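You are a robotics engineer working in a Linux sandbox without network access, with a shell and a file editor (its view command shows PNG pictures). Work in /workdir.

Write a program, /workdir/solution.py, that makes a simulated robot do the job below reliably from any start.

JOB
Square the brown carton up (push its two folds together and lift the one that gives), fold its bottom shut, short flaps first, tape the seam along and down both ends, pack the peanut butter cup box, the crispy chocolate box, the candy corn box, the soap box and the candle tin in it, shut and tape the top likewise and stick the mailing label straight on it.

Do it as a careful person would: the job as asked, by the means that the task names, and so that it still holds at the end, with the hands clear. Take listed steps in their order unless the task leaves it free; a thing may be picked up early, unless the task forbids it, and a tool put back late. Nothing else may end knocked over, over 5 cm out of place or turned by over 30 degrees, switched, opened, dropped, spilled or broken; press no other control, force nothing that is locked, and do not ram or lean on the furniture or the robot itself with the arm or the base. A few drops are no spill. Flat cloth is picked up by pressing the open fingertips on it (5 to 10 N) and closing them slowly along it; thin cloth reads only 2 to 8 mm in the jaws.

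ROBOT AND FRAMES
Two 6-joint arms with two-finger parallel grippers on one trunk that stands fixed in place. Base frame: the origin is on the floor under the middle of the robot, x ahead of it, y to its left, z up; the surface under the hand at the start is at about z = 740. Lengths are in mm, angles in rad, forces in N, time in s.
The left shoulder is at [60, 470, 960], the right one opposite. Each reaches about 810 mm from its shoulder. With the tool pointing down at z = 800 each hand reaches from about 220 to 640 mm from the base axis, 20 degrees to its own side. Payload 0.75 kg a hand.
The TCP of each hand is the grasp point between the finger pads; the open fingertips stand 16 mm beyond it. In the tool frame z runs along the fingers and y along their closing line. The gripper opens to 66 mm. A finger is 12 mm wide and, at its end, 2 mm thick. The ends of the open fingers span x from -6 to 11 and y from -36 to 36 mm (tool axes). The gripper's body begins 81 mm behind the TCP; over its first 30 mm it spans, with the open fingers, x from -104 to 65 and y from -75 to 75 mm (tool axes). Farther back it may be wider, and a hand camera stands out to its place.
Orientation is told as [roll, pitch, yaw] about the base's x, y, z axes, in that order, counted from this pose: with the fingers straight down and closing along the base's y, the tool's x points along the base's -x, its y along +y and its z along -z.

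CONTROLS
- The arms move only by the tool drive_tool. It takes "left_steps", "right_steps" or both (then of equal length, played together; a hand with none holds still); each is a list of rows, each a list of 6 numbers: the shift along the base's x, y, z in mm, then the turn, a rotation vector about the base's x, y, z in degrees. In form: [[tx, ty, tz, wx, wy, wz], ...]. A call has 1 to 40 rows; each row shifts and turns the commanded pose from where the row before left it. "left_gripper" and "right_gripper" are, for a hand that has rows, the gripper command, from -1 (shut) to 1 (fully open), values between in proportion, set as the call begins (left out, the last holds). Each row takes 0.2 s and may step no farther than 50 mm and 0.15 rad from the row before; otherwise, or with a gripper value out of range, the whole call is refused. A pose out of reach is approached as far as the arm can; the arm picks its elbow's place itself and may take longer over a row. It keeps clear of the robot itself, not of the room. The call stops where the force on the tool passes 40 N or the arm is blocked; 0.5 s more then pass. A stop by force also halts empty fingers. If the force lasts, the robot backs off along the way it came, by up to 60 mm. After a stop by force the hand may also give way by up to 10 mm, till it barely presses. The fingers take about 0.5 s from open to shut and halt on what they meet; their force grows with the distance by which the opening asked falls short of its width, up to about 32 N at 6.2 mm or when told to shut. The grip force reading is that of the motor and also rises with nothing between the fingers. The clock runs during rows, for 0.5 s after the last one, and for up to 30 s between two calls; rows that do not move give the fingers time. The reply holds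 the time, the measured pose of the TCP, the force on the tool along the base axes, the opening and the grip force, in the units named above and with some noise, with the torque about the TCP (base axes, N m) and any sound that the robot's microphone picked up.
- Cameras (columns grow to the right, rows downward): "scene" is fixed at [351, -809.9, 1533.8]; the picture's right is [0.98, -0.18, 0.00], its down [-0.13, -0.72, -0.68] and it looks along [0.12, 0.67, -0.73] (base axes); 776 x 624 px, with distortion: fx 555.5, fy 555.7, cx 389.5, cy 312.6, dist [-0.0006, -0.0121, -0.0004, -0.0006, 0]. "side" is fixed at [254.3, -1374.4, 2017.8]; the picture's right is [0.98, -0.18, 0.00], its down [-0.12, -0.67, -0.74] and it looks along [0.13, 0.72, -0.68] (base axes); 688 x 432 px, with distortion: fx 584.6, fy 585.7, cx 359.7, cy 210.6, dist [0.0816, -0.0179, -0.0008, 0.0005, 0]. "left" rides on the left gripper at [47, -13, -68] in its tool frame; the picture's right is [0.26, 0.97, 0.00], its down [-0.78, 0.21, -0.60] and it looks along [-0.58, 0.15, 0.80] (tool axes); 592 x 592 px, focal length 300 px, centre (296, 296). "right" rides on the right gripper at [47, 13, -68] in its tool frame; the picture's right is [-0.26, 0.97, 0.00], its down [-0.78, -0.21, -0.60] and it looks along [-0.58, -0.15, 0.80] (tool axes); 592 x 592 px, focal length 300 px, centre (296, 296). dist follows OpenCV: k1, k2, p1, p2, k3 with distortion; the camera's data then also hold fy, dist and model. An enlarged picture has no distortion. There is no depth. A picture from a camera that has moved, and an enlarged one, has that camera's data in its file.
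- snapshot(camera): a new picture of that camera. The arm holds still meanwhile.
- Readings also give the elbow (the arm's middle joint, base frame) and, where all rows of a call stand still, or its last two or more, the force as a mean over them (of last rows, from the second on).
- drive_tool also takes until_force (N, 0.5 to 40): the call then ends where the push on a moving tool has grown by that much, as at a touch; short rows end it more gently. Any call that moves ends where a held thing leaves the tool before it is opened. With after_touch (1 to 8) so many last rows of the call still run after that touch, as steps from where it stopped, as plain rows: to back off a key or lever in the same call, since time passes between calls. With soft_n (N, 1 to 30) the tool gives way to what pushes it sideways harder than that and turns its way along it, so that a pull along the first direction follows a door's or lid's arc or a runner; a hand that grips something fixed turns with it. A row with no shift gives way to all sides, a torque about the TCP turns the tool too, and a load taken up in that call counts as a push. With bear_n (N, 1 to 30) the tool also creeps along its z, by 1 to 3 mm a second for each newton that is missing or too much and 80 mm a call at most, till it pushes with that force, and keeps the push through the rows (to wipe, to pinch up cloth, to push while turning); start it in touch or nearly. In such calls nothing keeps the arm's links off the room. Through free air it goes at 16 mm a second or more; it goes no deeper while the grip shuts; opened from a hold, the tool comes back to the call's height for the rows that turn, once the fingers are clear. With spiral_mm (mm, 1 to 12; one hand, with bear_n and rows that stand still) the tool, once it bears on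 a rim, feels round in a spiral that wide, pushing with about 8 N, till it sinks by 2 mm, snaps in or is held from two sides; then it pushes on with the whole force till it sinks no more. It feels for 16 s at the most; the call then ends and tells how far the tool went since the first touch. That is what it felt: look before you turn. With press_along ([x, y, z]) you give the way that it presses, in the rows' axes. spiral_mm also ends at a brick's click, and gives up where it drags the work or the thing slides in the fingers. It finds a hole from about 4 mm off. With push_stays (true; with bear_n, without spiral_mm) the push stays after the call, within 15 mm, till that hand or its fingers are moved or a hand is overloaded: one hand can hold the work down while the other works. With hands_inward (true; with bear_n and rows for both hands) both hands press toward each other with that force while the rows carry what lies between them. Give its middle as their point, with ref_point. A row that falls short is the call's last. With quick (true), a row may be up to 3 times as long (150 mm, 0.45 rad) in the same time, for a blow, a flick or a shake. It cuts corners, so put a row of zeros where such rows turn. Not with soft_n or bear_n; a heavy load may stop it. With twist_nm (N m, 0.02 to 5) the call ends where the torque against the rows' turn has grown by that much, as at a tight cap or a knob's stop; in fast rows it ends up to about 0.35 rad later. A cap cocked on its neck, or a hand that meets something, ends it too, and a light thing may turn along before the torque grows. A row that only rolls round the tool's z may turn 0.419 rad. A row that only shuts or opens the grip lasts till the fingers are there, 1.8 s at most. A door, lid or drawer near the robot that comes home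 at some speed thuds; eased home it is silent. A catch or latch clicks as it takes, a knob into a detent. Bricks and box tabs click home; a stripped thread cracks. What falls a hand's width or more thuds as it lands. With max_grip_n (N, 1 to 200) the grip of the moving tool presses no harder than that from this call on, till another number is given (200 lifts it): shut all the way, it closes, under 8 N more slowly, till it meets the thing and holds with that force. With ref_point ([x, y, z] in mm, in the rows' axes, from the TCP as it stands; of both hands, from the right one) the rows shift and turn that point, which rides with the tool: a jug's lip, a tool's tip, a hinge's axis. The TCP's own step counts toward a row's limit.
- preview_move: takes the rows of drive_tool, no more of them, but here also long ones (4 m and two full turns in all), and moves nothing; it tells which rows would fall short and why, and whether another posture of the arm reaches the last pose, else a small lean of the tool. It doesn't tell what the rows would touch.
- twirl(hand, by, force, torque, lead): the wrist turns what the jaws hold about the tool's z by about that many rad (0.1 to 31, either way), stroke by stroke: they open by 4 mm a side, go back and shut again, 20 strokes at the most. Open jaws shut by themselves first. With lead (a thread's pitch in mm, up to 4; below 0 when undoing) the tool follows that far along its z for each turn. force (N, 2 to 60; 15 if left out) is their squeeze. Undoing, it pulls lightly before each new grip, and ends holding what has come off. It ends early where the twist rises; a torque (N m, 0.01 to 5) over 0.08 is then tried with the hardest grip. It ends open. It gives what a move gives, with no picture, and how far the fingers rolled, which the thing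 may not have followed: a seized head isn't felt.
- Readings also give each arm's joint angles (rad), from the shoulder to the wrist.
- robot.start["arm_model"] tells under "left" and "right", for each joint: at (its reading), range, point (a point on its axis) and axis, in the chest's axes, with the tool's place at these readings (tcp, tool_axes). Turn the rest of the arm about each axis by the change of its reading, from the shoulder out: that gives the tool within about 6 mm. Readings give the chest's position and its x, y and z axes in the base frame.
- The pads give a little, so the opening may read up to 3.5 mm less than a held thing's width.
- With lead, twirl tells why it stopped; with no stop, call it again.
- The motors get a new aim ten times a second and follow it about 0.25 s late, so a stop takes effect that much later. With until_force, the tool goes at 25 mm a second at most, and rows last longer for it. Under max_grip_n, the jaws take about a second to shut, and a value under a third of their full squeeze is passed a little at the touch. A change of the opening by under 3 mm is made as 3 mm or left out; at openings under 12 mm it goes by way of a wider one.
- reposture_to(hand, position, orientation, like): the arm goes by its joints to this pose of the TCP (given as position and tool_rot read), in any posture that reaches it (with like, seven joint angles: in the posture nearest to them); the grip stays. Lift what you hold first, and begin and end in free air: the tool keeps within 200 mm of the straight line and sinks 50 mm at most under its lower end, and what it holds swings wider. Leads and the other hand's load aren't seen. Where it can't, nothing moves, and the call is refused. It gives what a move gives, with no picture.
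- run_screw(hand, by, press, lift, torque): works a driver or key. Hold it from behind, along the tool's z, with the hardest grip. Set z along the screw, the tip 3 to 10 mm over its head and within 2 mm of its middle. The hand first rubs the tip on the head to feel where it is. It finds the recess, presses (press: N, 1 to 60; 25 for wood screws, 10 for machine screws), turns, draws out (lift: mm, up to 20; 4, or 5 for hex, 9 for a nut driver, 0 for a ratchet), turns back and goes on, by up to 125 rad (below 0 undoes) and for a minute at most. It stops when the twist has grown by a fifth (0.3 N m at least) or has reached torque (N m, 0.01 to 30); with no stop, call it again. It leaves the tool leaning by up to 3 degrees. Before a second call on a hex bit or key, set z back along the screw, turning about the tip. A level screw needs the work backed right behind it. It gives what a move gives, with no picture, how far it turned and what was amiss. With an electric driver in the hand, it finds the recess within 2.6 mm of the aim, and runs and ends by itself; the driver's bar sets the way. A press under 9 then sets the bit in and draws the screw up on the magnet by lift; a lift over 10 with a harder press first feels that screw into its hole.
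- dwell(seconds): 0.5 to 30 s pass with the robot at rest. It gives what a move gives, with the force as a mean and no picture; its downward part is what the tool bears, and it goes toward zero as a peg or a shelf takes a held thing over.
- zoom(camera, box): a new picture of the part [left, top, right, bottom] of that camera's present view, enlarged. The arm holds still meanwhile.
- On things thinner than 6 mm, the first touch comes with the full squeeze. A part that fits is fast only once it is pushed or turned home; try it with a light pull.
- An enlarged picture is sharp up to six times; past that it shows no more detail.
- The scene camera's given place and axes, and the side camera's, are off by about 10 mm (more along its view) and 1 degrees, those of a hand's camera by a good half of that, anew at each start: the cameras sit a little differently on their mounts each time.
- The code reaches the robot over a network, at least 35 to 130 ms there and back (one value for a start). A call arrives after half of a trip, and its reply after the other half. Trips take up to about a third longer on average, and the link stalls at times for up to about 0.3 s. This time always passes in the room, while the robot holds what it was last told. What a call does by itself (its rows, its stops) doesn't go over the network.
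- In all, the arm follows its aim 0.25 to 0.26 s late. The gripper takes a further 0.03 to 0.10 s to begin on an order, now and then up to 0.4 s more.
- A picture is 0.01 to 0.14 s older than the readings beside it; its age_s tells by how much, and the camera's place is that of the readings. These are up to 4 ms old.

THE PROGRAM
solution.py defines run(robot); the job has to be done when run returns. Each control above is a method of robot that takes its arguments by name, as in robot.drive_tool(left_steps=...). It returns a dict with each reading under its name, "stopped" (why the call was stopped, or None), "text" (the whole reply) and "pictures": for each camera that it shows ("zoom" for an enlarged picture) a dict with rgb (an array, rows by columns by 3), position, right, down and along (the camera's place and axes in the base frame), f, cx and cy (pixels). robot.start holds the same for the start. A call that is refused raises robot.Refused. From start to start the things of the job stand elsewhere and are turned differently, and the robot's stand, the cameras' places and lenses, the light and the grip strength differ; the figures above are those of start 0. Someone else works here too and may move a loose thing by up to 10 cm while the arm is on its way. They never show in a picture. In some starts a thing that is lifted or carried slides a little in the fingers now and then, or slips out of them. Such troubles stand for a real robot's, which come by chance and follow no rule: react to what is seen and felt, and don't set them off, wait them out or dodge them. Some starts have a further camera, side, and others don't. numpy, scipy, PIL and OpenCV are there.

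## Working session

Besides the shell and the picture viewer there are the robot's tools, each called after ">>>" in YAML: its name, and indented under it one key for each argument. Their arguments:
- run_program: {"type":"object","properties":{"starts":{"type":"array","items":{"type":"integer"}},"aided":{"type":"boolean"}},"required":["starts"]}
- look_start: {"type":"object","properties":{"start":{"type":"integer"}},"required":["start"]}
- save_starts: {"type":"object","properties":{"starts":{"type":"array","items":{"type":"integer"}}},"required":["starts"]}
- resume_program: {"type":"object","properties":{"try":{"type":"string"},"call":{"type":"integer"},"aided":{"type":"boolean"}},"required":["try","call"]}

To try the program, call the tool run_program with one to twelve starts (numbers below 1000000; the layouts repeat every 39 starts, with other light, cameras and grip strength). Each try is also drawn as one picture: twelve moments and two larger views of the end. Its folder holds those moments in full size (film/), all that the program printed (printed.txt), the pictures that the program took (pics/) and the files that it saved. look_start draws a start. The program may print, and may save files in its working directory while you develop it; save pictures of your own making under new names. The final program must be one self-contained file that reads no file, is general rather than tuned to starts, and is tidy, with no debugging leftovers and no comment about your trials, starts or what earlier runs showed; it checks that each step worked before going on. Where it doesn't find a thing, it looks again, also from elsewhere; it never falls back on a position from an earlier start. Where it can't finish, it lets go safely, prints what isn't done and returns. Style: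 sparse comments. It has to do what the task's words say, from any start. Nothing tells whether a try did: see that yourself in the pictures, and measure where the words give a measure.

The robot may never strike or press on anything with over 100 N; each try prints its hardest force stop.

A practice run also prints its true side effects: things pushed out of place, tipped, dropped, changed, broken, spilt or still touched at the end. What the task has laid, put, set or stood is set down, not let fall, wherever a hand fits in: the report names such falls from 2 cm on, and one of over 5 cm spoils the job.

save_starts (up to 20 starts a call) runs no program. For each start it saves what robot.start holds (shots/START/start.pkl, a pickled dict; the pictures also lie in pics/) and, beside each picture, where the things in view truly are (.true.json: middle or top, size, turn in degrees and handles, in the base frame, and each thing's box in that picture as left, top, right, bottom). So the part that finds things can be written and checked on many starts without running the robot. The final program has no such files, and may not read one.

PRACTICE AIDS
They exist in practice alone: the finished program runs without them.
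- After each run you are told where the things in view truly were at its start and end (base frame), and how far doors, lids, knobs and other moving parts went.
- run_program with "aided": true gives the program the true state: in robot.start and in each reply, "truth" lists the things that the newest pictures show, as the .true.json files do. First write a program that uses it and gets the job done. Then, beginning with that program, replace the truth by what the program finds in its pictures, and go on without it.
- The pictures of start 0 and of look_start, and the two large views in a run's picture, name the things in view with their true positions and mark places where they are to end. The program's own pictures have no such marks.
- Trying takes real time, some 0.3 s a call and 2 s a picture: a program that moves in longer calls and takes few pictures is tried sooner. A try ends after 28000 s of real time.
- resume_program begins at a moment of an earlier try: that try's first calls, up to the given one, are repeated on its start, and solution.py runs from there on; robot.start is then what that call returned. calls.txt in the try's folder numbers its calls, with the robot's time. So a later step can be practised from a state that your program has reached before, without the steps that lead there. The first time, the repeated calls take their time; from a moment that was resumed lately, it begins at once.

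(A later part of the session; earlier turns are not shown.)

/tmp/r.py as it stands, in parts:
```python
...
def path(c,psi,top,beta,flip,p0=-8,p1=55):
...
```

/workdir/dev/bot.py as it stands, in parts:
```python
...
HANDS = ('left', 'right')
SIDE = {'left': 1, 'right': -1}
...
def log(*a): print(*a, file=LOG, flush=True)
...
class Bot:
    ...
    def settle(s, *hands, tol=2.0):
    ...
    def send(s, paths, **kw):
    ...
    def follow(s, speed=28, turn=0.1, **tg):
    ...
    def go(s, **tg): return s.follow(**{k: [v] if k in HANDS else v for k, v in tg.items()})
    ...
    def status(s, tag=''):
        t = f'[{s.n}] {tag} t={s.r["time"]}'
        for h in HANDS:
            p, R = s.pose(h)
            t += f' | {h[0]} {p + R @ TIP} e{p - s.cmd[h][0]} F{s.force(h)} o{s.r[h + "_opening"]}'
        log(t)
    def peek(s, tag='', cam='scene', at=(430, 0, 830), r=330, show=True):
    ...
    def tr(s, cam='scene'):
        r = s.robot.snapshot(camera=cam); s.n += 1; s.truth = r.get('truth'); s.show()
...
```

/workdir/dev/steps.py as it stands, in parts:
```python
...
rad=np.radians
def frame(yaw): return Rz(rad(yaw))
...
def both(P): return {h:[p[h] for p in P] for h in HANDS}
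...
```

```bash
cd /workdir; cat dev/kin.py; cat dev/steps.py; cat dev/ex.py; cat solution.py; cat sh.sh; cat dev/mock.py
```

```text
import numpy as np
from scipy.spatial.transform import Rotation as Rot

R0 = np.diag([-1.0, 1.0, -1.0])
X, Y, Z = np.eye(3)
SHOULDER = {'left': np.array([60.0, 470.0, 960.0]), 'right': np.array([60.0, -470.0, 960.0])}
LO = np.array([-3.054, -1.815, 0.035, -3.054, -1.833, -3.054])
HI = np.array([3.054, 1.222, 3.107, 3.054, 2.199, 3.054])

def vec(*a): return np.array(a, float)
def unit(v): return np.asarray(v, float) / np.linalg.norm(v)
def rot(axis, deg): return Rot.from_rotvec(unit(axis) * np.radians(deg)).as_matrix()
def rotv(v): return Rot.from_rotvec(v).as_matrix()
def logr(R): return Rot.from_matrix(R).as_rotvec()
def from_rpy(rpy): return Rot.from_euler('xyz', rpy).as_matrix() @ R0
def to_rpy(R): return Rot.from_matrix(R @ R0.T).as_euler('xyz')
def aim(z, y=None, x=None):
    z = unit(z)
    if y is not None:
        y = unit(np.asarray(y, float) - z * np.dot(y, z)); x = np.cross(y, z)
    else:
        x = unit(np.asarray(x, float) - z * np.dot(x, z)); y = np.cross(z, x)
    return np.column_stack([x, y, z])
def Rz(a): c, s = np.cos(a), np.sin(a); return np.array([[c, -s, 0], [s, c, 0], [0, 0, 1.]])
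def Ry(a): c, s = np.cos(a), np.sin(a); return np.array([[c, 0, s], [0, 1., 0], [-s, 0, c]])
def Rx(a): c, s = np.cos(a), np.sin(a); return np.array([[1., 0, 0], [0, c, -s], [0, s, c]])
SIGN = {'right': np.array([1, 1, 1, 1, 1, 1.]), 'left': np.array([-1, 1, 1, -1, 1, -1.])}
def chain(hand, q):
    q = np.asarray(q, float) * SIGN[hand]
    s = SHOULDER[hand]
    A = Rz(q[0]); B = A @ Ry(q[1]); e = s + B @ vec(60, 0, 300)
    C = B @ Ry(q[2]); w = e + C @ vec(0, 0, 300)
    D = C @ Rz(q[3]); E = D @ Ry(q[4]); F = E @ Rz(q[5])
    axes = np.array([Z, A[:, 1], A[:, 1], C[:, 2], D[:, 1], E[:, 2]]) * SIGN[hand][:, None]
    return w + 200 * F[:, 2], F, np.array([s, s, e, w, w, w]), axes
def fk(hand, q): return chain(hand, q)[:2]
def ik(hand, p, R, near=None):
    w = np.asarray(p) - 200 * R[:, 2] - SHOULDER[hand]
    q1 = np.arctan2(w[1], w[0]); r = np.hypot(w[0], w[1]); d = np.hypot(r, w[2])
    L1, L2, off = np.hypot(60, 300), 300., np.arctan2(60, 300)
    if d > L1 + L2 - 0.5 or d < 60: return None
    a = np.arccos((L1**2 + d*d - L2**2) / (2*L1*d)); b = np.arccos((L2**2 + d*d - L1**2) / (2*L2*d))
    t = np.arctan2(r, w[2]); q2 = t - a - off; q3 = t + b - q2
    M = (Rz(q1) @ Ry(q2 + q3)).T @ R
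    out = []
    for sg in (1, -1):
        q5 = sg * np.arccos(np.clip(M[2, 2], -1, 1))
        q = vec(q1, q2, q3, np.arctan2(sg*M[1, 2], sg*M[0, 2]), q5, np.arctan2(sg*M[2, 1], -sg*M[2, 0])) * SIGN[hand]
        out.append(q)
    if near is None: return out[0]
    for q in out:
        for j in (3, 5): q[j] += 2*np.pi*np.round((near[j]-q[j])/2/np.pi)
    return min(out, key=lambda q: np.abs(q - near).sum())
def margin(q): return -1 if q is None else float(min((q - LO).min(), (HI - q).min()))
from ex import *
rad=np.radians
def frame(yaw): return Rz(rad(yaw))
def square(b,c,yaw):
    F=frame(yaw); W=lambda x,y,z: vec(c[0],c[1],0)+F@vec(x,y,z)
    RL=F@aim(vec(0,-np.sin(0.7),-np.cos(0.7)),y=X)
    RR=lambda t: F@aim(vec(0,np.sin(rad(t)),-np.cos(rad(t))),y=-X)
    b.go(left=tip(W(0,216,800),RL),right=tip(W(0,-216,830),RR(12)))
    b.go(left=tip(W(0,214,756),RL),right=tip(W(0,-216,758),RR(12)),speed=12)
    b.settle(*HANDS,tol=3)
    b.go(left=tip(W(0,212,742),RL),right=tip(W(0,-216,745),RR(12)),speed=5)
    b.go(left=tip(W(0,203,742),RL),right=tip(W(0,-190,745),RR(12)),speed=5); b.status('pushed')
    def arc(a0,a1,hinge=-35,step=4):
        P=[]
        for a in np.linspace(a0,a1,int(abs(a1-a0)/step)+1)[1:]:
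            t=rad(a); r=158; off=np.interp(a,[0,30,60],[0,4,7])
            P.append(tip(W(0,hinge-r*np.cos(t)-off*np.sin(t),745+r*np.sin(t)-off*np.cos(t)),RR(np.interp(a,[0,10,45,135],[12,12,40,45]))))
        return P
    b.follow(right=arc(0,84)); b.status('84')
    hinge=-35
    top=lambda a,dz: tip(W(0,hinge+85-173*np.cos(rad(a)),744+173*np.sin(rad(a))+dz),RL)
    b.follow(left=[tip(W(0,250,790),RL),tip(W(0,250,950),RL),top(81,35)]); b.tr()
    b.go(left=top(81,-10),speed=8); b.status('top'); b.tr()
    A=np.linspace(81,135,13)[1:]
    b.shift('right',F@vec(0,-60,30)); b.tr()
    b.follow(left=[top(a,-10) for a in A]); b.status('135'); b.tr()
    b.grip('left',1,40); b.grip('left',1,15); b.tr()
    b.follow(left=[top(a,dz) for a,dz in zip(np.linspace(135,90,7),np.linspace(-10,-4,7))]); b.status('90'); b.tr()
    b.go(left=top(90,50)); b.tr()
def clamp(c,R,ax,k,half,tilt=30,at=(0,0,0),yaw=0,force=0):
    """poses of both hands pressing on opposite walls; ax points from right to left hand"""
    out={}
    for h in HANDS:
        n=-SIDE[h]*(R@ax); y=SIDE[h]*(R@k); m=np.cross(y,n)
        t=rad(tilt)*(m@-Z)+rad(yaw)*(m@np.cross(Z,n))
        out[h]=tip(c+R@vec(*at)-n*half,aim(n*np.cos(t)+m*np.sin(t),y=y),n*force)
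    return out
def both(P): return {h:[p[h] for p in P] for h in HANDS}
def carton(b):
    """true carton frame: x long (right->left wall), y front->back wall, z bottom->top"""
    T={t['name']:vec(*t['centre']) for t in b.truth if 'centre' in t}
    n='brown carton '
    return T
def short_arc(c,F,hz,a0,a1,step=8):
    P=[]
    for a in np.linspace(a0,a1,max(2,int(abs(a1-a0)/step)+1)):
        r=np.interp(a,[0,90,135],[55,55,50]); t=rad(a); tau=rad(np.interp(a,[0,70,120],[45,40,22])); o={}
        for h in HANDS:
            s=SIDE[h]; p=vec(0,s*(121.5-r*np.sin(t)+5*np.cos(t)),hz+r*np.cos(t)+3*np.sin(t))
            o[h]=tip(vec(*c[:2],0)+F@p,F@aim(vec(0,-s*np.sin(tau),-np.cos(tau)),y=s*X))
        P.append(o)
    return both(P)
from bot import *
def gunpose(b,p,t,phi):
    Gv=np.column_stack([-Z,-t,np.cross(-Z,-t)]); G=rot(Gv[:,2],phi)@Gv
    o,Rt=b.mem['gun']; R=G@Rt.T
    return p-R@o,R
def roller(b):
    p,R=b.pose('right'); return p+R@b.mem['gun'][0]
def regun(b):
    """in-hand pose from truth, gun near vertical"""
    g=b.thing('black tape gun'); p,R=b.pose('right'); G=R@b.mem['gun'][1]
    best=min(np.arange(-30,30,.25),key=lambda d:abs(np.degrees(np.arccos((G@rot(Y,d))[2,2]))-g['tilt']))
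    G=G@rot(Y,best); ro=vec(*g['centre'])-G@vec(-141,50,0)
    log('regun',best,ro-roller(b)); b.mem['gun']=(R.T@(ro-p),R.T@G)
def hp(b,h,tag=''):
    v=b.look(h); cv2.imwrite(f'p{b.n:03d}_{h[0]}{tag}.png',v.rgb[:,:,::-1]); pickle.dump(v,open(f'view{b.n}.pkl','wb')); return v
import sys; sys.path.insert(0,'/workdir/dev')
from steps import *
def run(robot):
    b=Bot(robot,'021_start16',46)
    c=vec(458,77,828); u=frame(2)@Y; R=np.column_stack([u,Z,np.cross(u,Z)])
    for dz in (5,10,20,30):
        b.go(**clamp(c+dz*Z,R,X,Z,124,at=(0,15,0),force=7),speed=5); b.status('lift'); b.tr()
    b.grip('left',.5,10); b.peek('wait',at=(458,200,830),r=120)
    b.go(**clamp(c+60*Z,R,X,Z,124,at=(0,15,0),force=7),speed=30); b.status('lift'); b.tr()
    b.peek('wait',at=(458,-50,830),r=120)
#!/bin/bash
# show last run: log + montage of peeks
D=$(/workdir/last.sh); echo $D; cut -c1-${W:-260} $D/log.txt | tail -${N:-60}; grep -v "^truly" $D/printed.txt | tail -8 | cut -c1-300
python3 -c "import cv2,numpy;cv2.imwrite(\"/workdir/v/a.png\",numpy.zeros((8,8,3)))" 2>/dev/null; F=$(ls $D/p[0-9]*.png 2>/dev/null); [ -n "$F" ] && python3 /workdir/mont.py /workdir/v/a.png ${1:-4} ${2:-400} $F
"""dry run of solution.py: kinematics only"""
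import sys,os,re,runpy,pickle; sys.path.insert(0,'/workdir/dev'); os.makedirs('/tmp/m',exist_ok=True); os.chdir('/tmp/m'); open('log.txt','w')
from bot import *
import bot
src=open('/workdir/solution.py').read(); m=re.search(r"Bot\(robot,'(\w+)',(\d+)\)",src)
st=pickle.load(open(f'/workdir/runs/{m[1]}/st/{m[2]}','rb'))
class Mock:
    def __init__(s):
        s.t=0; s.cmd=dict(st[2]); s.q={h:st[4].get('q'+h) for h in HANDS}
        for h in HANDS:
            if s.q[h] is None: s.q[h]=ik(h,*s.cmd[h])
        s.start=s.reply(); s.o={}
    def reply(s):
        r=dict(time=round(s.t,1),stopped=None,text='')
        for h in HANDS:
            p,R=s.cmd[h]; r.update({h+'_position':p,h+'_tool_rot':to_rpy(R),h+'_joint angles':np.insert(s.q[h],2,0),h+'_force':[0,0,0],h+'_ft_torque':[0,0,0],h+'_opening':22})
        return r
    def drive_tool(s,**k):
        out=''
        for h in HANDS:
            Q=[s.q[h]]
            for r in k.get(h+'_steps',[]):
                assert np.linalg.norm(r[:3])<=50 and np.linalg.norm(r[3:])<=8.59,r
                p,R=s.cmd[h]; s.cmd[h]=(p+r[:3],rotv(np.radians(r[3:]))@R); s.q[h]=ik(h,*s.cmd[h],s.q[h]); Q.append(s.q[h]); n=len(Q)
            if len(Q)>1:
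                Q=np.array(Q); d=np.abs(np.diff(Q,axis=0)).max(); mg=min(margin(q) for q in Q)
                if d>0.25 or mg<0.15 or '-v' in sys.argv: out+=f' {h} step {d:.2f} margin {mg:.2f} q {Q[-1].round(2).tolist()}'
        s.t+=n*.2+.5
        if out: print('  call',B.n+1,out)
        return s.reply()
    def reposture_to(s,hand,position,orientation,like):
        s.cmd[hand]=(vec(*position),from_rpy(orientation)); s.q[hand]=ik(hand,*s.cmd[hand],np.delete(like,2)); return s.reply()
def nop(s,*a,**k): s.n+=1; s.truth=None
Bot.peek=Bot.tr=nop
Bot.settle=lambda *a,**k:None
init=Bot.__init__
def i2(s,*a):
    global B; B=s; init(s,*a)
Bot.__init__=i2
import ex
def hp(b,*a,**k): b.n+=1
ex.hp=hp; ex.regun=lambda b:None
r=Mock(); runpy.run_path('/workdir/solution.py')['run'](r); print('mock ok',round(r.t))
```

View /workdir/start0/pics/000_scene.png

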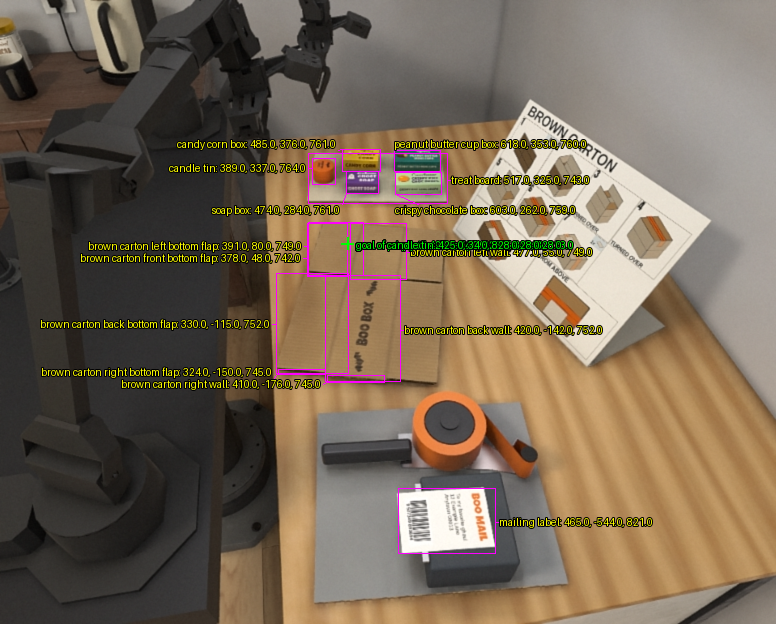

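```bash
cd /workdir; ls v; ls runs/022_start16 runs/022_start16/film runs/021_start16; cat runs/022_start16/printed.txt | cut -c1-1500; ls dev
```

```text
a.png
b.png
m0.png
m1.png
m2.png
m3.png
runs/021_start16:
calls.txt
film
film.png
log.txt
p047_clamp.png
p049_half.png
p051_turned.png
p054_free.png
p058_s90.png
p060_s140.png
p067_rest.png
pics
printed.txt
solution.py
st
stiff.pkl

runs/022_start16:
calls.txt
film
film.png
log.txt
p056_wait.png
p059_wait.png
pics
printed.txt
solution.py
st
stiff.pkl

runs/022_start16/film:
00_65s.png
01_70s.png
02_70s.png
03_76s.png
04_76s.png
05_77s.png
06_77s.png
07_78s.png
08_79s.png
09_83s.png
10_83s.png
11_83s.png
__pycache__
bot.py
ex.py
fitarm.py
kin.py
lay.py
mock.py
off.py
sfm.py
steps.py
```

View /workdir/runs/021_start16/film.png

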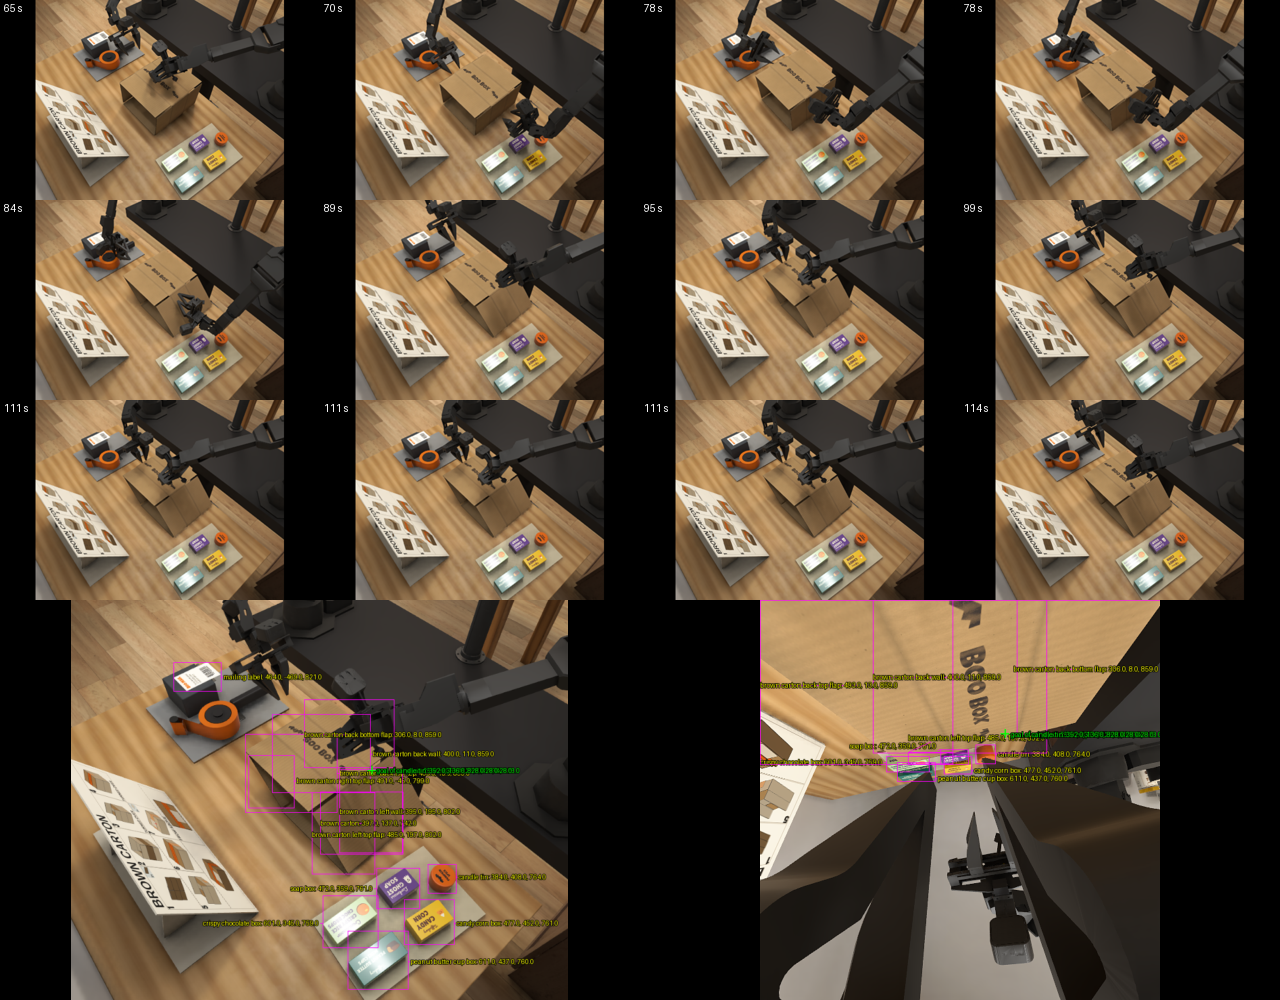

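```bash
cd /workdir; cat runs/021_start16/log.txt | cut -c1-260; cat runs/022_start16/log.txt | cut -c1-260; cat shots/16/pics/000_scene.true.json | head -c 5000; ls shots/16 shots/16/pics
```

```text
[40] resumed t=66.1 | l [436.2  36.9 964.9] e[-2.7 -2.9 -2.2] F[ 0.7  0.8 -2.8] o66.0 | r [ 442.2 -129.8  929.3] e[ 3.4 -1.2 -2. ] F[ 1.   0.4 -1.3] o66.0
[46] clamp t=74.7 | l [459.  203.1 846.8] e[5.  2.4 3.6] F[-3.3 17.   0.1] o50.0 | r [465.4 -48.1 848.9] e[ 2.8 -1.4  5.7] F[ -3.  -18.3   1.7] o50.0
      C [458.0, 71.0, 742.0] y-88.0 t0, back B=0, back T=0, back wall=88, left B=-0, left T=-0, left wall=92, right B=-0, right T=-0, right wall=92
[48] half t=77.6 | l [457.2 166.4 928.3] e[11.1  4.1  4.2] F[-3.7 13.5  0.1] o50.2 | r [461.2 -79.7 933.1] e[6.7 4.8 8.7] F[  0.9 -11.6   0.6] o50.0
      C [452.0, 49.0, 745.0] y-89.0 t1, back B=0, back T=0, back wall=94, left B=-0, left T=-0, left wall=86, right B=-0, right T=-0, right wall=86
[50] turned t=80.3 | l [424.1 114.3 891.7] e[ -6.6 -10.2   0.9] F[0.1 7.4 1.2] o50.0 | r [ 436.1 -115.4  892. ] e[-3.7  7.9  1.1] F[ 1.8 -7.2  0.7] o50.0
      C [399.0, 112.0, 755.0] y-89.0 t6, back T=0, back wall=142, front T=0, left B=-0, left T=-0, left wall=38, right B=-0, right T=-0, right wall=38
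[52] down t=82.0 | l [414.5 103.8 877.9] e[-15.7 -20.8   1.1] F[-2.9  2.6  3.7] o49.8 | r [ 426.1 -105.8  879.9] e[-13.2  17.6   3. ] F[-2.2 -3.4  0.8] o50.2
      C [397.0, 137.0, 742.0] y-89.0 t0, back wall=138, front T=0, left B=-0, left T=-0, left wall=42, right T=-0, right wall=42
[57] 90 t=92.8 | l [418.5  65.  930. ] e[ 0.8 -1.2  2.9] F[-3.4  3.8 -0.2] o23.0 | r [421.4 -63.5 930.5] e[-0.9  2.8  3.5] F[-4.4 -3.4 -0.9] o23.0
      C [397.0, 137.0, 742.0] y-89.0 t0, back B=0, back T=0, back wall=138, left T=-0, left wall=42, right B=-0, right T=-0, right wall=42
[59] 140 t=95.1 | l [419.   85.  888.3] e[ 1.9 -0.2  0.6] F[ 4.2 -3.6  0.5] o23.0 | r [421.6 -82.5 888.6] e[-1.2  2.8  1. ] F[ 5.   3.6 -0.8] o23.0
      C [397.0, 137.0, 742.0] y-89.0 t0, back B=0, back T=0, back wall=138, left T=-0, left wall=42, right B=-0, right T=-0, right wall=42
      C [397.0, 137.0, 742.0] y-89.0 t0, back B=0, back T=0, back wall=138, left T=-0, left wall=42, right B=-0, right T=-0, right wall=42
      C [397.0, 137.0, 742.0] y-89.0 t0, back B=0, back T=0, back wall=138, left T=-0, left wall=42, right B=-0, right T=-0, right wall=42
      C [397.0, 137.0, 742.0] y-89.0 t0, back B=0, back T=0, back wall=138, left T=-0, left wall=42, right B=-0, right T=-0, right wall=42
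[46] resumed t=74.7 | l [459.  203.1 846.8] e[5.  2.4 3.6] F[-3.  18.1  0.8] o50.0 | r [465.4 -48.1 848.9] e[ 2.8 -1.4  5.7] F[ -4.4 -19.3   1.7] o50.0
[47] lift t=75.6 | l [458.2 202.9 848. ] e[ 4.2  2.2 -0.2] F[-0.6 15.3 -4. ] o50.0 | r [466.1 -48.4 849.2] e[ 3.6 -1.7  1. ] F[  0.2 -16.2  -2.2] o50.0
      C [458.0, 71.0, 742.0] y-88.0 t0, back B=0, back T=0, back wall=88, left B=-0, left T=-0, left wall=92, right B=-0, right T=-0, right wall=92
[49] lift t=76.6 | l [458.6 202.8 854.6] e[4.6 2.1 1.3] F[-0.2 15.2 -3.8] o50.0 | r [466.6 -48.2 854.5] e[ 4.1 -1.5  1.2] F[ -0.4 -15.8  -3.2] o50.0
      C [458.0, 71.0, 742.0] y-88.0 t0, back B=0, back T=0, back wall=88, left B=-0, left T=-0, left wall=92, right B=-0, right T=-0, right wall=92
[51] lift t=77.8 | l [458.3 203.2 862.9] e[ 4.3  2.4 -0.4] F[-1.3 16.2 -4. ] o50.0 | r [466.5 -47.1 865.6] e[ 4.1 -0.5  2.3] F[ -0.4 -15.6  -3.1] o50.0
      C [458.0, 71.0, 742.0] y-88.0 t0, back B=0, back T=0, back wall=88, left B=-0, left T=-0, left wall=92, right B=-0, right T=-0, right wall=92
[53] lift t=79.0 | l [458.8 203.1 873.4] e[4.8 2.3 0.1] F[-1.1 15.2 -3.6] o50.0 | r [467.3 -47.7 876.4] e[ 4.8 -1.1  3.1] F[  0.  -15.1  -2.1] o50.0
      C [458.0, 71.0, 742.0] y-88.0 t0, back B=0, back T=0, back wall=88, left B=-0, left T=-0, left wall=92, right B=-0, right T=-0, right wall=92
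      C [458.0, 71.0, 742.0] y-88.0 t0, back B=0, back T=0, back wall=88, left B=-0, left T=-0, left wall=92, right B=-0, right T=-0, right wall=92
[57] lift t=82.8 | l [460.5 203.1 903.8] e[6.4 2.4 0.5] F[-1.3 14.8 -3.5] o50.0 | r [469.6 -48.5 907.5] e[ 7.1 -1.9  4.1] F[  0.1 -14.8  -2.8] o50.0
      C [458.0, 69.0, 742.0] y-88.0 t0, back B=0, back T=0, back wall=88, left B=-0, left T=-0, left wall=92, right B=-0, right T=-0, right wall=92
      C [458.0, 69.0, 742.0] y-88.0 t0, back B=0, back T=0, back wall=88, left B=-0, left T=-0, left wall=92, right B=-0, right T=-0, right wall=92
{"time_s": 0.0, "things": [{"name": "brown carton", "centre": [439.0, 75.0, 742.0], "size": [240.0, 101.0, 4.0], "yaw": -90.0, "tilt": 0, "foot_top_z": [740.0, 743.0], "box": [350, 311, 470, 385]}, {"name": "peanut butter cup box", "centre": [611.0, 437.0, 760.0], "size": [110.0, 52.0, 28.0], "yaw": -6.0, "tilt": 0, "foot_top_z": [746.0, 774.0], "box": [432, 516, 526, 607]}, {"name": "brown carton inside", "top": [394.0, 75.0, 828.0], "size": [228.0, 158.0], "yaw": -90.0}, {"name": "crispy chocolate box", "centre": [601.0, 345.0, 759.0], "size": [105.0, 50.0, 26.0], "yaw": -4.0, "tilt": 0, "foot_top_z": [746.0, 772.0], "box": [393, 461, 479, 542]}, {"name": "candy corn box", "centre": [477.0, 452.0, 761.0], "size": [85.0, 50.0, 30.0], "yaw": -9.0, "tilt": 0, "foot_top_z": [746.0, 776.0], "box": [520, 467, 598, 537]}, {"name": "soap box", "centre": [472.0, 359.0, 761.0], "size": [75.0, 50.0, 30.0], "yaw": -6.0, "tilt": 0, "foot_top_z": [746.0, 776.0], "box": [477, 418, 544, 481]}, {"name": "candle tin", "centre": [384.0, 408.0, 764.0], "size": [54.0, 54.0, 36.0], "yaw": -96.0, "tilt": 0, "foot_top_z": [746.0, 782.0], "box": [557, 412, 601, 457]}, {"name": "mailing label", "centre": [464.0,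 -469.0, 821.0], "size": [76.0, 114.0, 0.0], "yaw": -90.0, "tilt": 0, "foot_top_z": [820.0, 822.0], "box": [160, 97, 234, 142]}, {"name": "brown carton back bottom flap", "centre": [345.0, -95.0, 752.0], "handles": [[310.0, -134.0, 752.0]], "moves": "turns", "axis": [0.0, -1.0, 0.0], "pivot": [388.0, -95.0, 752.0], "now": 0.0, "shut_open": [90.0, 0.0], "box": [315, 180, 436, 278]}, {"name": "brown carton front bottom flap", "centre": [345.0, 75.0, 742.0], "handles": [[310.0, 114.0, 742.0]], "moves": "turns", "axis": [0.0, 1.0, 0.0], "pivot": [388.0, 75.0, 742.0], "now": 0.0, "shut_open": [90.0, 0.0], "box": [398, 254, 505, 346]}, {"name": "brown carton left bottom flap", "centre": [349.0, 110.0, 749.0], "handles": [[314.0, 83.0, 750.0]], "moves": "turns", "axis": [0.0, -1.0, 0.03], "pivot": [392.0, 110.0, 749.0], "now": 0.0, "shut_open": [90.0, 0.0], "box": [399, 255, 505, 346]}, {"name": "brown carton back wall", "centre": [439.0, -95.0, 752.0], "moves": "turns", "axis": [-1.0, 0.0, 0.0], "pivot": [439.0, -215.0, 750.0], "now": 178.0, "shut_open": [90.0, 0.0], "box": [268, 200, 399, 312]}, {"name": "brown carton right bottom flap", "centre": [349.0, -130.0, 745.0], "handles": [[314.0, -103.0, 744.0]], "moves": "turns", "axis": [0.0, 1.0, -0.03], "pivot": [392.0, -130.0, 745.0], "now": -0.0, "shut_open": [90.0, 0.0]}, {"name": "brown carton left wall", "centre": [439.0, 110.0, 749.0], "moves": "turns", "axis": [-1.0, 0.0, 0.0], "pivot": [439.0, 25.0, 750.0], "now": 2.0, "shut_open": [90.0, 0.0], "box": [354, 280, 468, 382]}, {"name": "brown carton right wall", "centre": [439.0, -130.0, 745.0], "moves": "turns", "axis": [-1.0, 0.0, 0.0], "pivot": [439.0, -45.0, 743.0], "now": 2.0, "shut_open": [90.0, 0.0]}, {"name": "brown carton back top flap", "centre": [533.0, -95.0, 752.0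], "handles": [[568.0, -95.0, 752.0]], "moves": "turns", "axis": [0.0, 1.0, 0.0], "pivot": [490.0, -95.0, 752.0], "now": 0.0, "shut_open": [90.0, 0.0], "box": [228, 228, 351, 339]}]}shots/16:
pics
start.pkl

shots/16/pics:
000_left.json
000_left.png
000_left.true.json
000_right.json
000_right.png
000_right.true.json
000_scene.json
000_scene.png
000_scene.true.json
000_side.json
000_side.png
000_side.true.json
```

```bash
cd /workdir; cat runs/019_start16/log.txt | cut -c1-230; cat runs/020_start16/log.txt | cut -c1-230 | head -20; cat dev/lay.py; cat dev/off.py; cat mont.py
```

```text
[19] resumed t=23.4 | l [376.6 327.9 979.9] e[ 0.9 -2.1 -4.2] F[ 4.8 -0.9  0.8] o66.0 | r [ 376.6 -326.5  987.7] e[0.8 3.3 3.7] F[3.1 1.2 0.7] o66.0
[25] pushed t=34.4 | l [441.5 199.6 743. ] e[2.4 6.6 1.1] F[-4.9  8.7  4.5] o66.0 | r [ 444.4 -217.9  742.8] e[  5.6 -17.7  -2.2] F[-3.9 -9.9  2. ] o66.0
[26] 84 t=39.3 | l [448.  206.5 742.6] e[ 8.6 13.4  0.7] F[-2.   8.5  4.9] o66.0 | r [450.2 -74.8 906.8] e[11.2 -6.4  5.3] F[-3.2 -4.5  7.6] o66.0
      C [449.0, 78.0, 742.0] y-89.0 t0, back B=0, back T=0, back wall=99, left B=0, left wall=81, right B=-0, right T=-0, right wall=81
[29] top t=45.5 | l [435.9   6.3 917.7] e[-3.1 -6.2 12.6] F[-2.6  4.2 11.8] o66.0 | r [450.7 -73.9 907.4] e[11.6 -5.5  6. ] F[-4.2 -9.8 10.8] o66.0
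      C [449.0, 78.0, 742.0] y-89.0 t0, back B=0, back T=0, back wall=99, left B=0, left wall=81, right B=-0, right T=-0, right wall=81
      C [450.0, 78.0, 742.0] y-89.0 t0, back B=0, back T=0, back wall=100, left B=0, left wall=80, right B=-0, right T=-0, right wall=80
[33] 135 t=50.1 | l [439.8 150.3 870.3] e[  0.7 -11.5  13.7] F[ 2.2 -3.4 10.7] o66.0 | r [ 443.2 -129.5  926.9] e[ 4.5 -0.9 -4.5] F[ 3.9  1.9 -0.5] o66.0
      C [458.0, 73.0, 742.0] y-88.0 t0, back B=0, back T=0, back wall=45, left B=0, left T=0, left wall=135, right B=-0, right wall=135
      C [458.0, 73.0, 742.0] y-88.0 t0, back B=0, back T=0, back wall=45, left B=-0, left T=-0, left wall=135, right B=-0, right wall=135
[38] 90 t=64.8 | l [441.4  37.5 920.6] e[ 2.1 -2.1  7.4] F[-2.8  2.1  4. ] o66.0 | r [ 442.2 -129.8  928.3] e[ 3.4 -1.2 -3. ] F[ 2.3  2.3 -1.3] o66.0
      C [458.0, 71.0, 742.0] y-88.0 t0, back B=0, back T=0, back wall=86, left B=-0, left wall=94, right B=-0, right T=-0, right wall=94
      C [458.0, 72.0, 742.0] y-88.0 t0, back B=0, back T=0, back wall=86, left B=-0, left wall=94, right B=-0, right T=-0, right wall=94
      C [458.0, 72.0, 742.0] y-88.0 t0, back B=0, back T=0, back wall=86, left B=-0, left wall=94, right B=-0, right T=-0, right wall=94
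[458.  72. 828.] [[-0.  0.  1.]
 [ 1.  0.  0.]
 [ 0.  1. -0.]]
{'left': array([0.1, 0.5, 2. , 1.3, 1.1, 0.7]), 'right': array([0.4, 0.7, 1.7, 1.4, 1. , 0.9])}
[40] resumed t=66.1 | l [436.2  36.9 964.9] e[-2.7 -2.9 -2.2] F[ 0.7  0.8 -2.8] o66.0 | r [ 442.2 -129.8  929.3] e[ 3.4 -1.2 -2. ] F[ 1.   0.4 -1.3] o66.0
[46] clamp t=75.0 | l [459.4 203.9 840.5] e[ 5.2 11.9 -2.4] F[-3.5  6.5  0.5] o50.0 | r [471.1 -48.6 843.6] e[  8.8 -10.6   0.7] F[-3.7 -7.9  1.2] o50.0
      C [458.0, 72.0, 742.0] y-88.0 t0, back T=0, back wall=88, left B=-0, left T=-0, left wall=92, right B=-0, right T=-0, right wall=92
[48] half t=77.9 | l [455.5 164.2 921.7] e[ 9.4 10.6 -1.9] F[-3.3  5.1  1.1] o50.0 | r [465.5 -83.4 925.5] e[11.3 -7.8  1.6] F[-0.1 -3.8  0.2] o50.0
      C [456.0, 67.0, 743.0] y-89.0 t1, back T=0, back wall=100, left B=-0, left T=-0, left wall=80, right B=-0, right T=-0, right wall=80
[50] turned t=80.6 | l [439.8 122.3 891.6] e[8.2 6.9 0.9] F[1.4 2.9 2.8] o49.5 | r [ 449.9 -123.3  888.5] e[ 9.8 -9.1 -2.4] F[ 2.6 -3.3 -0.4] o50.2
      C [424.0, 99.0, 742.0] y-89.0 t0, back T=0, back wall=130, left B=-0, left T=-0, left wall=50, right B=-0, right T=-0, right wall=50
[52] down t=82.3 | l [437.2 119.  876.8] e[5.7 3.7 0. ] F[-2.5  2.9  4.1] o49.8 | r [ 449.2 -122.3  877.4] e[ 9.1 -8.2  0.5] F[-2.2 -3.7  0.7] o50.2
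      C [417.0, 112.0, 742.0] y-89.0 t0, front T=0, left B=-0, left T=-0, left wall=49, right B=-0, right T=-0, right wall=49
[57] 90 t=93.4 | l [418.6  65.  928.8] e[ 0.8 -1.2  1.7] F[-4.2  4.  -0.2] o23.0 | r [421.  -62.8 931. ] e[-1.2  3.4  3.9] F[-4.4 -4.3 -1.9] o23.0
      C [417.0, 112.0, 742.0] y-89.0 t0, back B=0, back T=0, back wall=131, left B=-0, left wall=49, right B=-0, right T=-0, right wall=49
[59] 140 t=95.6 | l [418.2  85.3 886.7] e[ 1.2  0.1 -1. ] F[ 5.3 -3.9 -0.2] o23.0 | r [420.8 -80.7 889.7] e[-2.   4.4  2. ] F[ 4.9  4.3 -0.5] o23.0
      C [417.0, 112.0, 742.0] y-89.0 t0, back B=0, back T=0, back wall=131, left B=-0, left wall=49, right B=-0, right T=-0, right wall=49
      C [417.0, 112.0, 742.0] y-89.0 t0, back B=0, back T=0, back wall=131, left B=-0, left wall=49, right B=-0, right T=-0, right wall=49
      C [417.0, 112.0, 742.0] y-89.0 t0, back B=0, back T=0, back wall=131, left B=-0, left wall=49, right B=-0, right T=-0, right wall=49
      C [417.0, 112.0, 742.0] y-89.0 t0, back B=0, back T=0, back wall=131, left T=-0, left wall=49, right B=-0, right T=-0, right wall=49
import sys; sys.path.insert(0,'/workdir/dev')
import json,numpy as np,cv2
from kin import *
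def things(s):
    th={}
    for c in ['scene','left','right','side']:
        try: d=json.load(open(f'/workdir/shots/{s}/pics/000_{c}.true.json'))
        except: continue
        for t in d['things']: th[t['name']]=t
    return th
def rect(c,w,h,yaw):
    R=Rz(np.radians(yaw))[:2,:2]; return np.array([c[:2]+R@vec(a*w/2,b*h/2) for a,b in((1,1),(-1,1),(-1,-1),(1,-1))])
def layout(s):
    th=things(s);L={}
    c=th['brown carton'];L['yaw']=c['yaw']+90;R=Rz(np.radians(L['yaw']));L['c']=vec(*c['centre'])+R@vec(0,-85,0)
    l=th['mailing label'];L['tyaw']=l['yaw']+90;Rt=Rz(np.radians(L['tyaw']));L['label']=vec(*l['centre'])
    L['roller']=L['label']+Rt@vec(135,93,-46)
    L['treats']=[th[n] for n in('peanut butter cup box','crispy chocolate box','candy corn box','soap box','candle tin')]
    t=th['candle tin'];L['byaw']=t['yaw'];L['board']=vec(*t['centre'])+Rz(np.radians(t['yaw']))@vec(-9.5,128,0)
    return L
if __name__=='__main__':
    ims=[]
    for s in range(39):
        L=layout(s);im=np.full((150,270,3),255,np.uint8);P=lambda p:np.array([(680-np.asarray(p)[...,1])/5,(860-np.asarray(p)[...,0])/5]).T.astype(np.int32)
        Rt=Rz(np.radians(L['tyaw']))
        cv2.fillPoly(im,[P(rect(L['label']+Rt@vec(-5,74,0),330,280,L['tyaw']))],(200,200,200))
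        cv2.fillPoly(im,[P(rect(L['board'],200,320,L['byaw']))],(200,230,230))
        cv2.polylines(im,[P(rect(L['c'],274,410,L['yaw']))],1,(0,80,160))
        cv2.polylines(im,[P(rect(L['c'],101,410,L['yaw']))],1,(0,80,160))
        roll=L['roller']+Rt@vec(-109,58,0)
        cv2.circle(im,tuple(P(roll)),11,(0,128,255),-1);cv2.line(im,tuple(P(L['roller']+Rt@vec(-167,33,0))),tuple(P(L['roller']+Rt@vec(-294,33,0))),0,4)
        cv2.fillPoly(im,[P(rect(L['label']+Rt@vec(26,0,0),118,120,L['tyaw']))],(90,90,90))
        for t in L['treats']: cv2.fillPoly(im,[P(rect(vec(*t['centre']),*t['size'][:2],t['yaw']))],(0,160,0))
        for y in(470,-470): cv2.circle(im,tuple(P(vec(60,y))),118,(255,150,150),1)
        cv2.putText(im,str(s),(2,12),0,0.45,(0,0,255));ims.append(im)
        R=Rz(np.radians(L['yaw']));fr=L['c']+R@vec(0,-205,0);fl=L['c']+R@vec(0,205,0)
        dt=min(-cv2.pointPolygonTest(rect(vec(*t['centre']),*t['size'][:2],t['yaw']).astype(np.float32),tuple(fl[:2]),True) for t in L['treats'])
        db=-cv2.pointPolygonTest(rect(L['board'],200,320,L['byaw']).astype(np.float32),tuple(fl[:2]),True)
        dk=-cv2.pointPolygonTest(rect(L['label']+Rt@vec(-5,74,0),330,280,L['tyaw']).astype(np.float32),tuple(fr[:2]),True)
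        print(s,'roll %.0f tb %.0f treat %.0f brd %.0f;'%(np.linalg.norm((fr-roll)[:2])-54,dk,dt,db),end=' ')
    ims+=[ims[0]*0]*3
    cv2.imwrite('/workdir/v/a.png',np.vstack([np.hstack(ims[i:i+7]) for i in range(0,42,7)]))
import sys,os; sys.path.insert(0,'/workdir/dev'); os.makedirs('/tmp/o',exist_ok=True); os.chdir('/tmp/o')
from bot import *
import glob,json
def loadcal(D):
    views=pickle.load(open(D+'/calviews.pkl','rb'));cal=solve_calibration(views)
    for v in views: v.C,v.R=hand_camera(v.hand,v.q,cal[v.hand])
    return views,cal
def ortho(v,z,x0,x1,y0,y1,k=1.0,grid=50):
    xs=np.arange(x0,x1,1/k);ys=np.arange(y1,y0,-1/k);Xg,Yg=np.meshgrid(xs,ys)
    uv=v.project(np.dstack([Xg,Yg,np.full_like(Xg,z)])).astype(np.float32)
    im=cv2.remap(v.rgb[:,:,::-1].copy(),uv[...,0],uv[...,1],cv2.INTER_CUBIC)
    if grid:
      for x in range(int(np.ceil(x0/grid))*grid,int(x1),grid):
        for y in range(int(np.ceil(y0/grid))*grid,int(y1),grid): cv2.circle(im,(int((x-x0)*k),int((y1-y)*k)),1,(0,255,0),-1)
        cv2.putText(im,str(x),(int((x-x0)*k)-10,10),0,0.35,(0,255,0),1)
      for y in range(int(np.ceil(y0/grid))*grid,int(y1),grid): cv2.putText(im,str(y),(0,int((y1-y)*k)+4),0,0.35,(0,255,0),1)
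    return im
import sys,cv2,numpy as np,glob,os
# usage: mont.py out cols width files...
out,cols,w=sys.argv[1],int(sys.argv[2]),int(sys.argv[3])
ims=[]
for f in sys.argv[4:]:
    rot=False
    if f.endswith('@'): rot=True;f=f[:-1]
    im=cv2.imread(f)
    if rot: im=im[::-1,::-1].copy()
    im=cv2.resize(im,(w,int(im.shape[0]*w/im.shape[1])),interpolation=cv2.INTER_AREA)
    cv2.putText(im,os.path.basename(f)[:-4],(3,14),0,0.5,(0,255,0),1)
    ims.append(im)
h=max(i.shape[0] for i in ims)
ims=[np.pad(i,((0,h-i.shape[0]),(0,0),(0,0))) for i in ims]
while len(ims)%cols: ims.append(ims[0]*0)
cv2.imwrite(out,np.vstack([np.hstack(ims[i:i+cols]) for i in range(0,len(ims),cols)]))
```

```bash
cd /workdir; cat >> dev/steps.py <<'E'
def pinch(c,R,tau,at,out=0,half=121.5):
    """both hands on the short flaps. R columns: u (toward left hand), w (toward the pinched end), v"""
    u,w,v=R.T; t=rad(tau); z=-w*np.cos(t)+v*np.sin(t)
    return {h:(c+SIDE[h]*half*u+at[0]*w+at[1]*v-out*z,aim(z,y=u),np.zeros(3)) for h in HANDS}
E
cat > solution.py <<'E'
import sys; sys.path.insert(0,'/workdir/dev')
from steps import *
def run(robot):
    b=Bot(robot,'019_start16',40)
    c=vec(458,77,828); F=frame(2); u=F@Y; w=-F@X; R=np.column_stack([u,w,np.cross(u,w)]); log(R)
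    R[:,2]=-Z
    at=(133-16,-10)
    P=pinch(c,R,28,at,out=45)
    up={h:(P[h][0]+vec(0,SIDE[h]*20,130),P[h][1]) for h in HANDS}
    b.go(**up,left_gripper=0,right_gripper=0); b.go(**P); b.settle(*HANDS); b.status('pre'); b.peek('pre',at=(400,70,830),r=250)
    b.go(**pinch(c,R,28,at),speed=10); b.status('in')
    b.send({h:[b.cmd[h]]*2 for h in HANDS},left_gripper=-1,right_gripper=-1); b.status('shut'); b.peek('shut',at=(400,70,830),r=250)
    b.go(**pinch(c+30*Z,R,28,at),speed=10); b.status('lift'); b.peek('lift',at=(400,70,830),r=250)
    b.go(**pinch(c+50*Z,R,28,at),speed=10); b.status('lift'); b.tr()
    b.go(**pinch(c+30*Z,R,28,at),speed=10); b.status('down'); b.tr()
    c1=vec(400,0,877+12); path=[]
    for t in np.linspace(0,1,13)[1:]:
        a=90*t; Rt=rot(Z,-2*t)@rot(u,a)@R; h=137*np.sin(rad(a))+88*np.cos(rad(a))
        p=c+(c1-c)*t; p[2]=740+h+15
        path.append(pinch(p,Rt,28,at))
    b.follow(**both(path[:6])); b.status('half'); b.peek('half',at=(400,30,880),r=280)
    b.follow(**both(path[6:])); b.status('turned'); b.peek('turned',at=(400,30,880),r=280)
    b.go(**pinch(vec(400,0,876),Rt,28,at),speed=6); b.status('set'); b.peek('set',at=(400,30,880),r=280)
    b.send({h:[b.cmd[h]]*2 for h in HANDS},left_gripper=0,right_gripper=0); b.status('open')
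    b.go(**pinch(vec(400,0,876),Rt,28,at,out=40),speed=10); b.status('free'); b.peek('free',at=(400,30,880),r=280)
E
python3 dev/mock.py -v; cat /tmp/m/log.txt | head -8
```

```text
  call 41  left step 0.64 margin 0.78 q [1.35, -0.1, 2.31, -1.25, 1.12, 2.1] right step 1.19 margin 0.89 q [1.42, 0.29, 1.81, -1.27, 1.14, 2.0]
  call 42  left step 0.11 margin 0.43 q [1.37, 0.33, 2.34, -1.48, 1.03, 2.62] right step 0.07 margin 0.62 q [1.42, 0.61, 1.81, -1.41, 1.06, 2.34]
  call 44  left step 0.03 margin 0.38 q [1.23, 0.42, 2.3, -1.63, 0.98, 2.68] right step 0.02 margin 0.54 q [1.33, 0.68, 1.76, -1.49, 0.99, 2.35]
  call 45  left step 0.00 margin 0.38 q [1.23, 0.42, 2.3, -1.63, 0.98, 2.68] right step 0.00 margin 0.54 q [1.33, 0.68, 1.76, -1.49, 0.99, 2.35]
  call 47  left step 0.06 margin 0.38 q [1.23, 0.3, 2.32, -1.56, 0.98, 2.55] right step 0.05 margin 0.54 q [1.33, 0.59, 1.78, -1.44, 1.01, 2.27]
  call 49  left step 0.04 margin 0.50 q [1.23, 0.23, 2.3, -1.51, 0.98, 2.47] right step 0.03 margin 0.64 q [1.33, 0.54, 1.77, -1.41, 1.02, 2.21]
  call 51  left step 0.05 margin 0.49 q [1.23, 0.32, 2.32, -1.56, 0.98, 2.56] right step 0.04 margin 0.61 q [1.33, 0.61, 1.78, -1.45, 1.0, 2.27]
  call 53  left step 0.17 margin 0.49 q [0.93, 0.11, 1.64, -0.24, 1.2, 1.01] right step 0.13 margin 0.61 q [1.03, 0.34, 1.34, -0.3, 1.29, 1.08]
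[40] resumed t=0 | l [438.3  34.1 985.9] e[-1.2 -5.5 18.7] F[0 0 0] o22 | r [ 442.  -131.1  931.1] e[ 2.5 -2.5 -0.2] F[0 0 0] o22
[[-0. -1.  0.]
 [ 1. -0.  0.]
 [ 0.  0.  1.]]
[42] pre t=5.8 | l [304.7 185.8 846.9] e[-4.4 -7.1 -0.9] F[0 0 0] o22 | r [312.4 -41.6 839.8] e[-5.2  7.4 -8.1] F[0 0 0] o22
[44] in t=7.5 | l [346.5 188.6 826. ] e[-2.4 -5.8 -0.8] F[0 0 0] o22 | r [354.4 -42.  818.2] e[-2.9  5.6 -8.5] F[0 0 0] o22
[45] shut t=8.6 | l [346.5 188.6 826. ] e[-2.4 -5.8 -0.8] F[0 0 0] o22 | r [354.4 -42.  818.2] e[-2.9  5.6 -8.5] F[0 0 0] o22
[47] lift t=9.9 | l [345.3 192.  860.8] e[-3.6 -2.4  4. ] F[0 0 0] o22 | r [354.4 -44.8 855.9] e[-3.   2.9 -0.8] F[0 0 0] o22Traceback (most recent call last):
  File "/workdir/dev/mock.py", line 43, in <module>
    r=Mock(); runpy.run_path('/workdir/solution.py')['run'](r); print('mock ok',round(r.t))
              ~~~~~~~~~~~~~~~~~~~~~~~~~~~~~~~~~~~~~~~~~~~~~^^^
  File "/workdir/solution.py", line 22, in run
    b.follow(**both(path[6:])); b.status('turned'); b.peek('turned',at=(400,30,880),r=280)
    ~~~~~~~~^^^^^^^^^^^^^^^^^^
  File "/workdir/dev/bot.py", line 115, in follow
    s.send({h: v[i:i + 40] for h, v in paths.items()}, **kw)
    ~~~~~~^^^^^^^^^^^^^^^^^^^^^^^^^^^^^^^^^^^^^^^^^^^^^^^^^^
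  File "/workdir/dev/bot.py", line 80, in send
    if margin(q) < 0: raise RuntimeError(f'{h} cannot reach {p} {R[:,2]} {q}')
                      ^^^^^^^^^^^^^^^^^^^^^^^^^^^^^^^^^^^^^^^^^^^^^^^^^^^^^^^^
RuntimeError: left cannot reach [ 410.   121.5 1009. ] [-0.5  0.  -0.9] None
```

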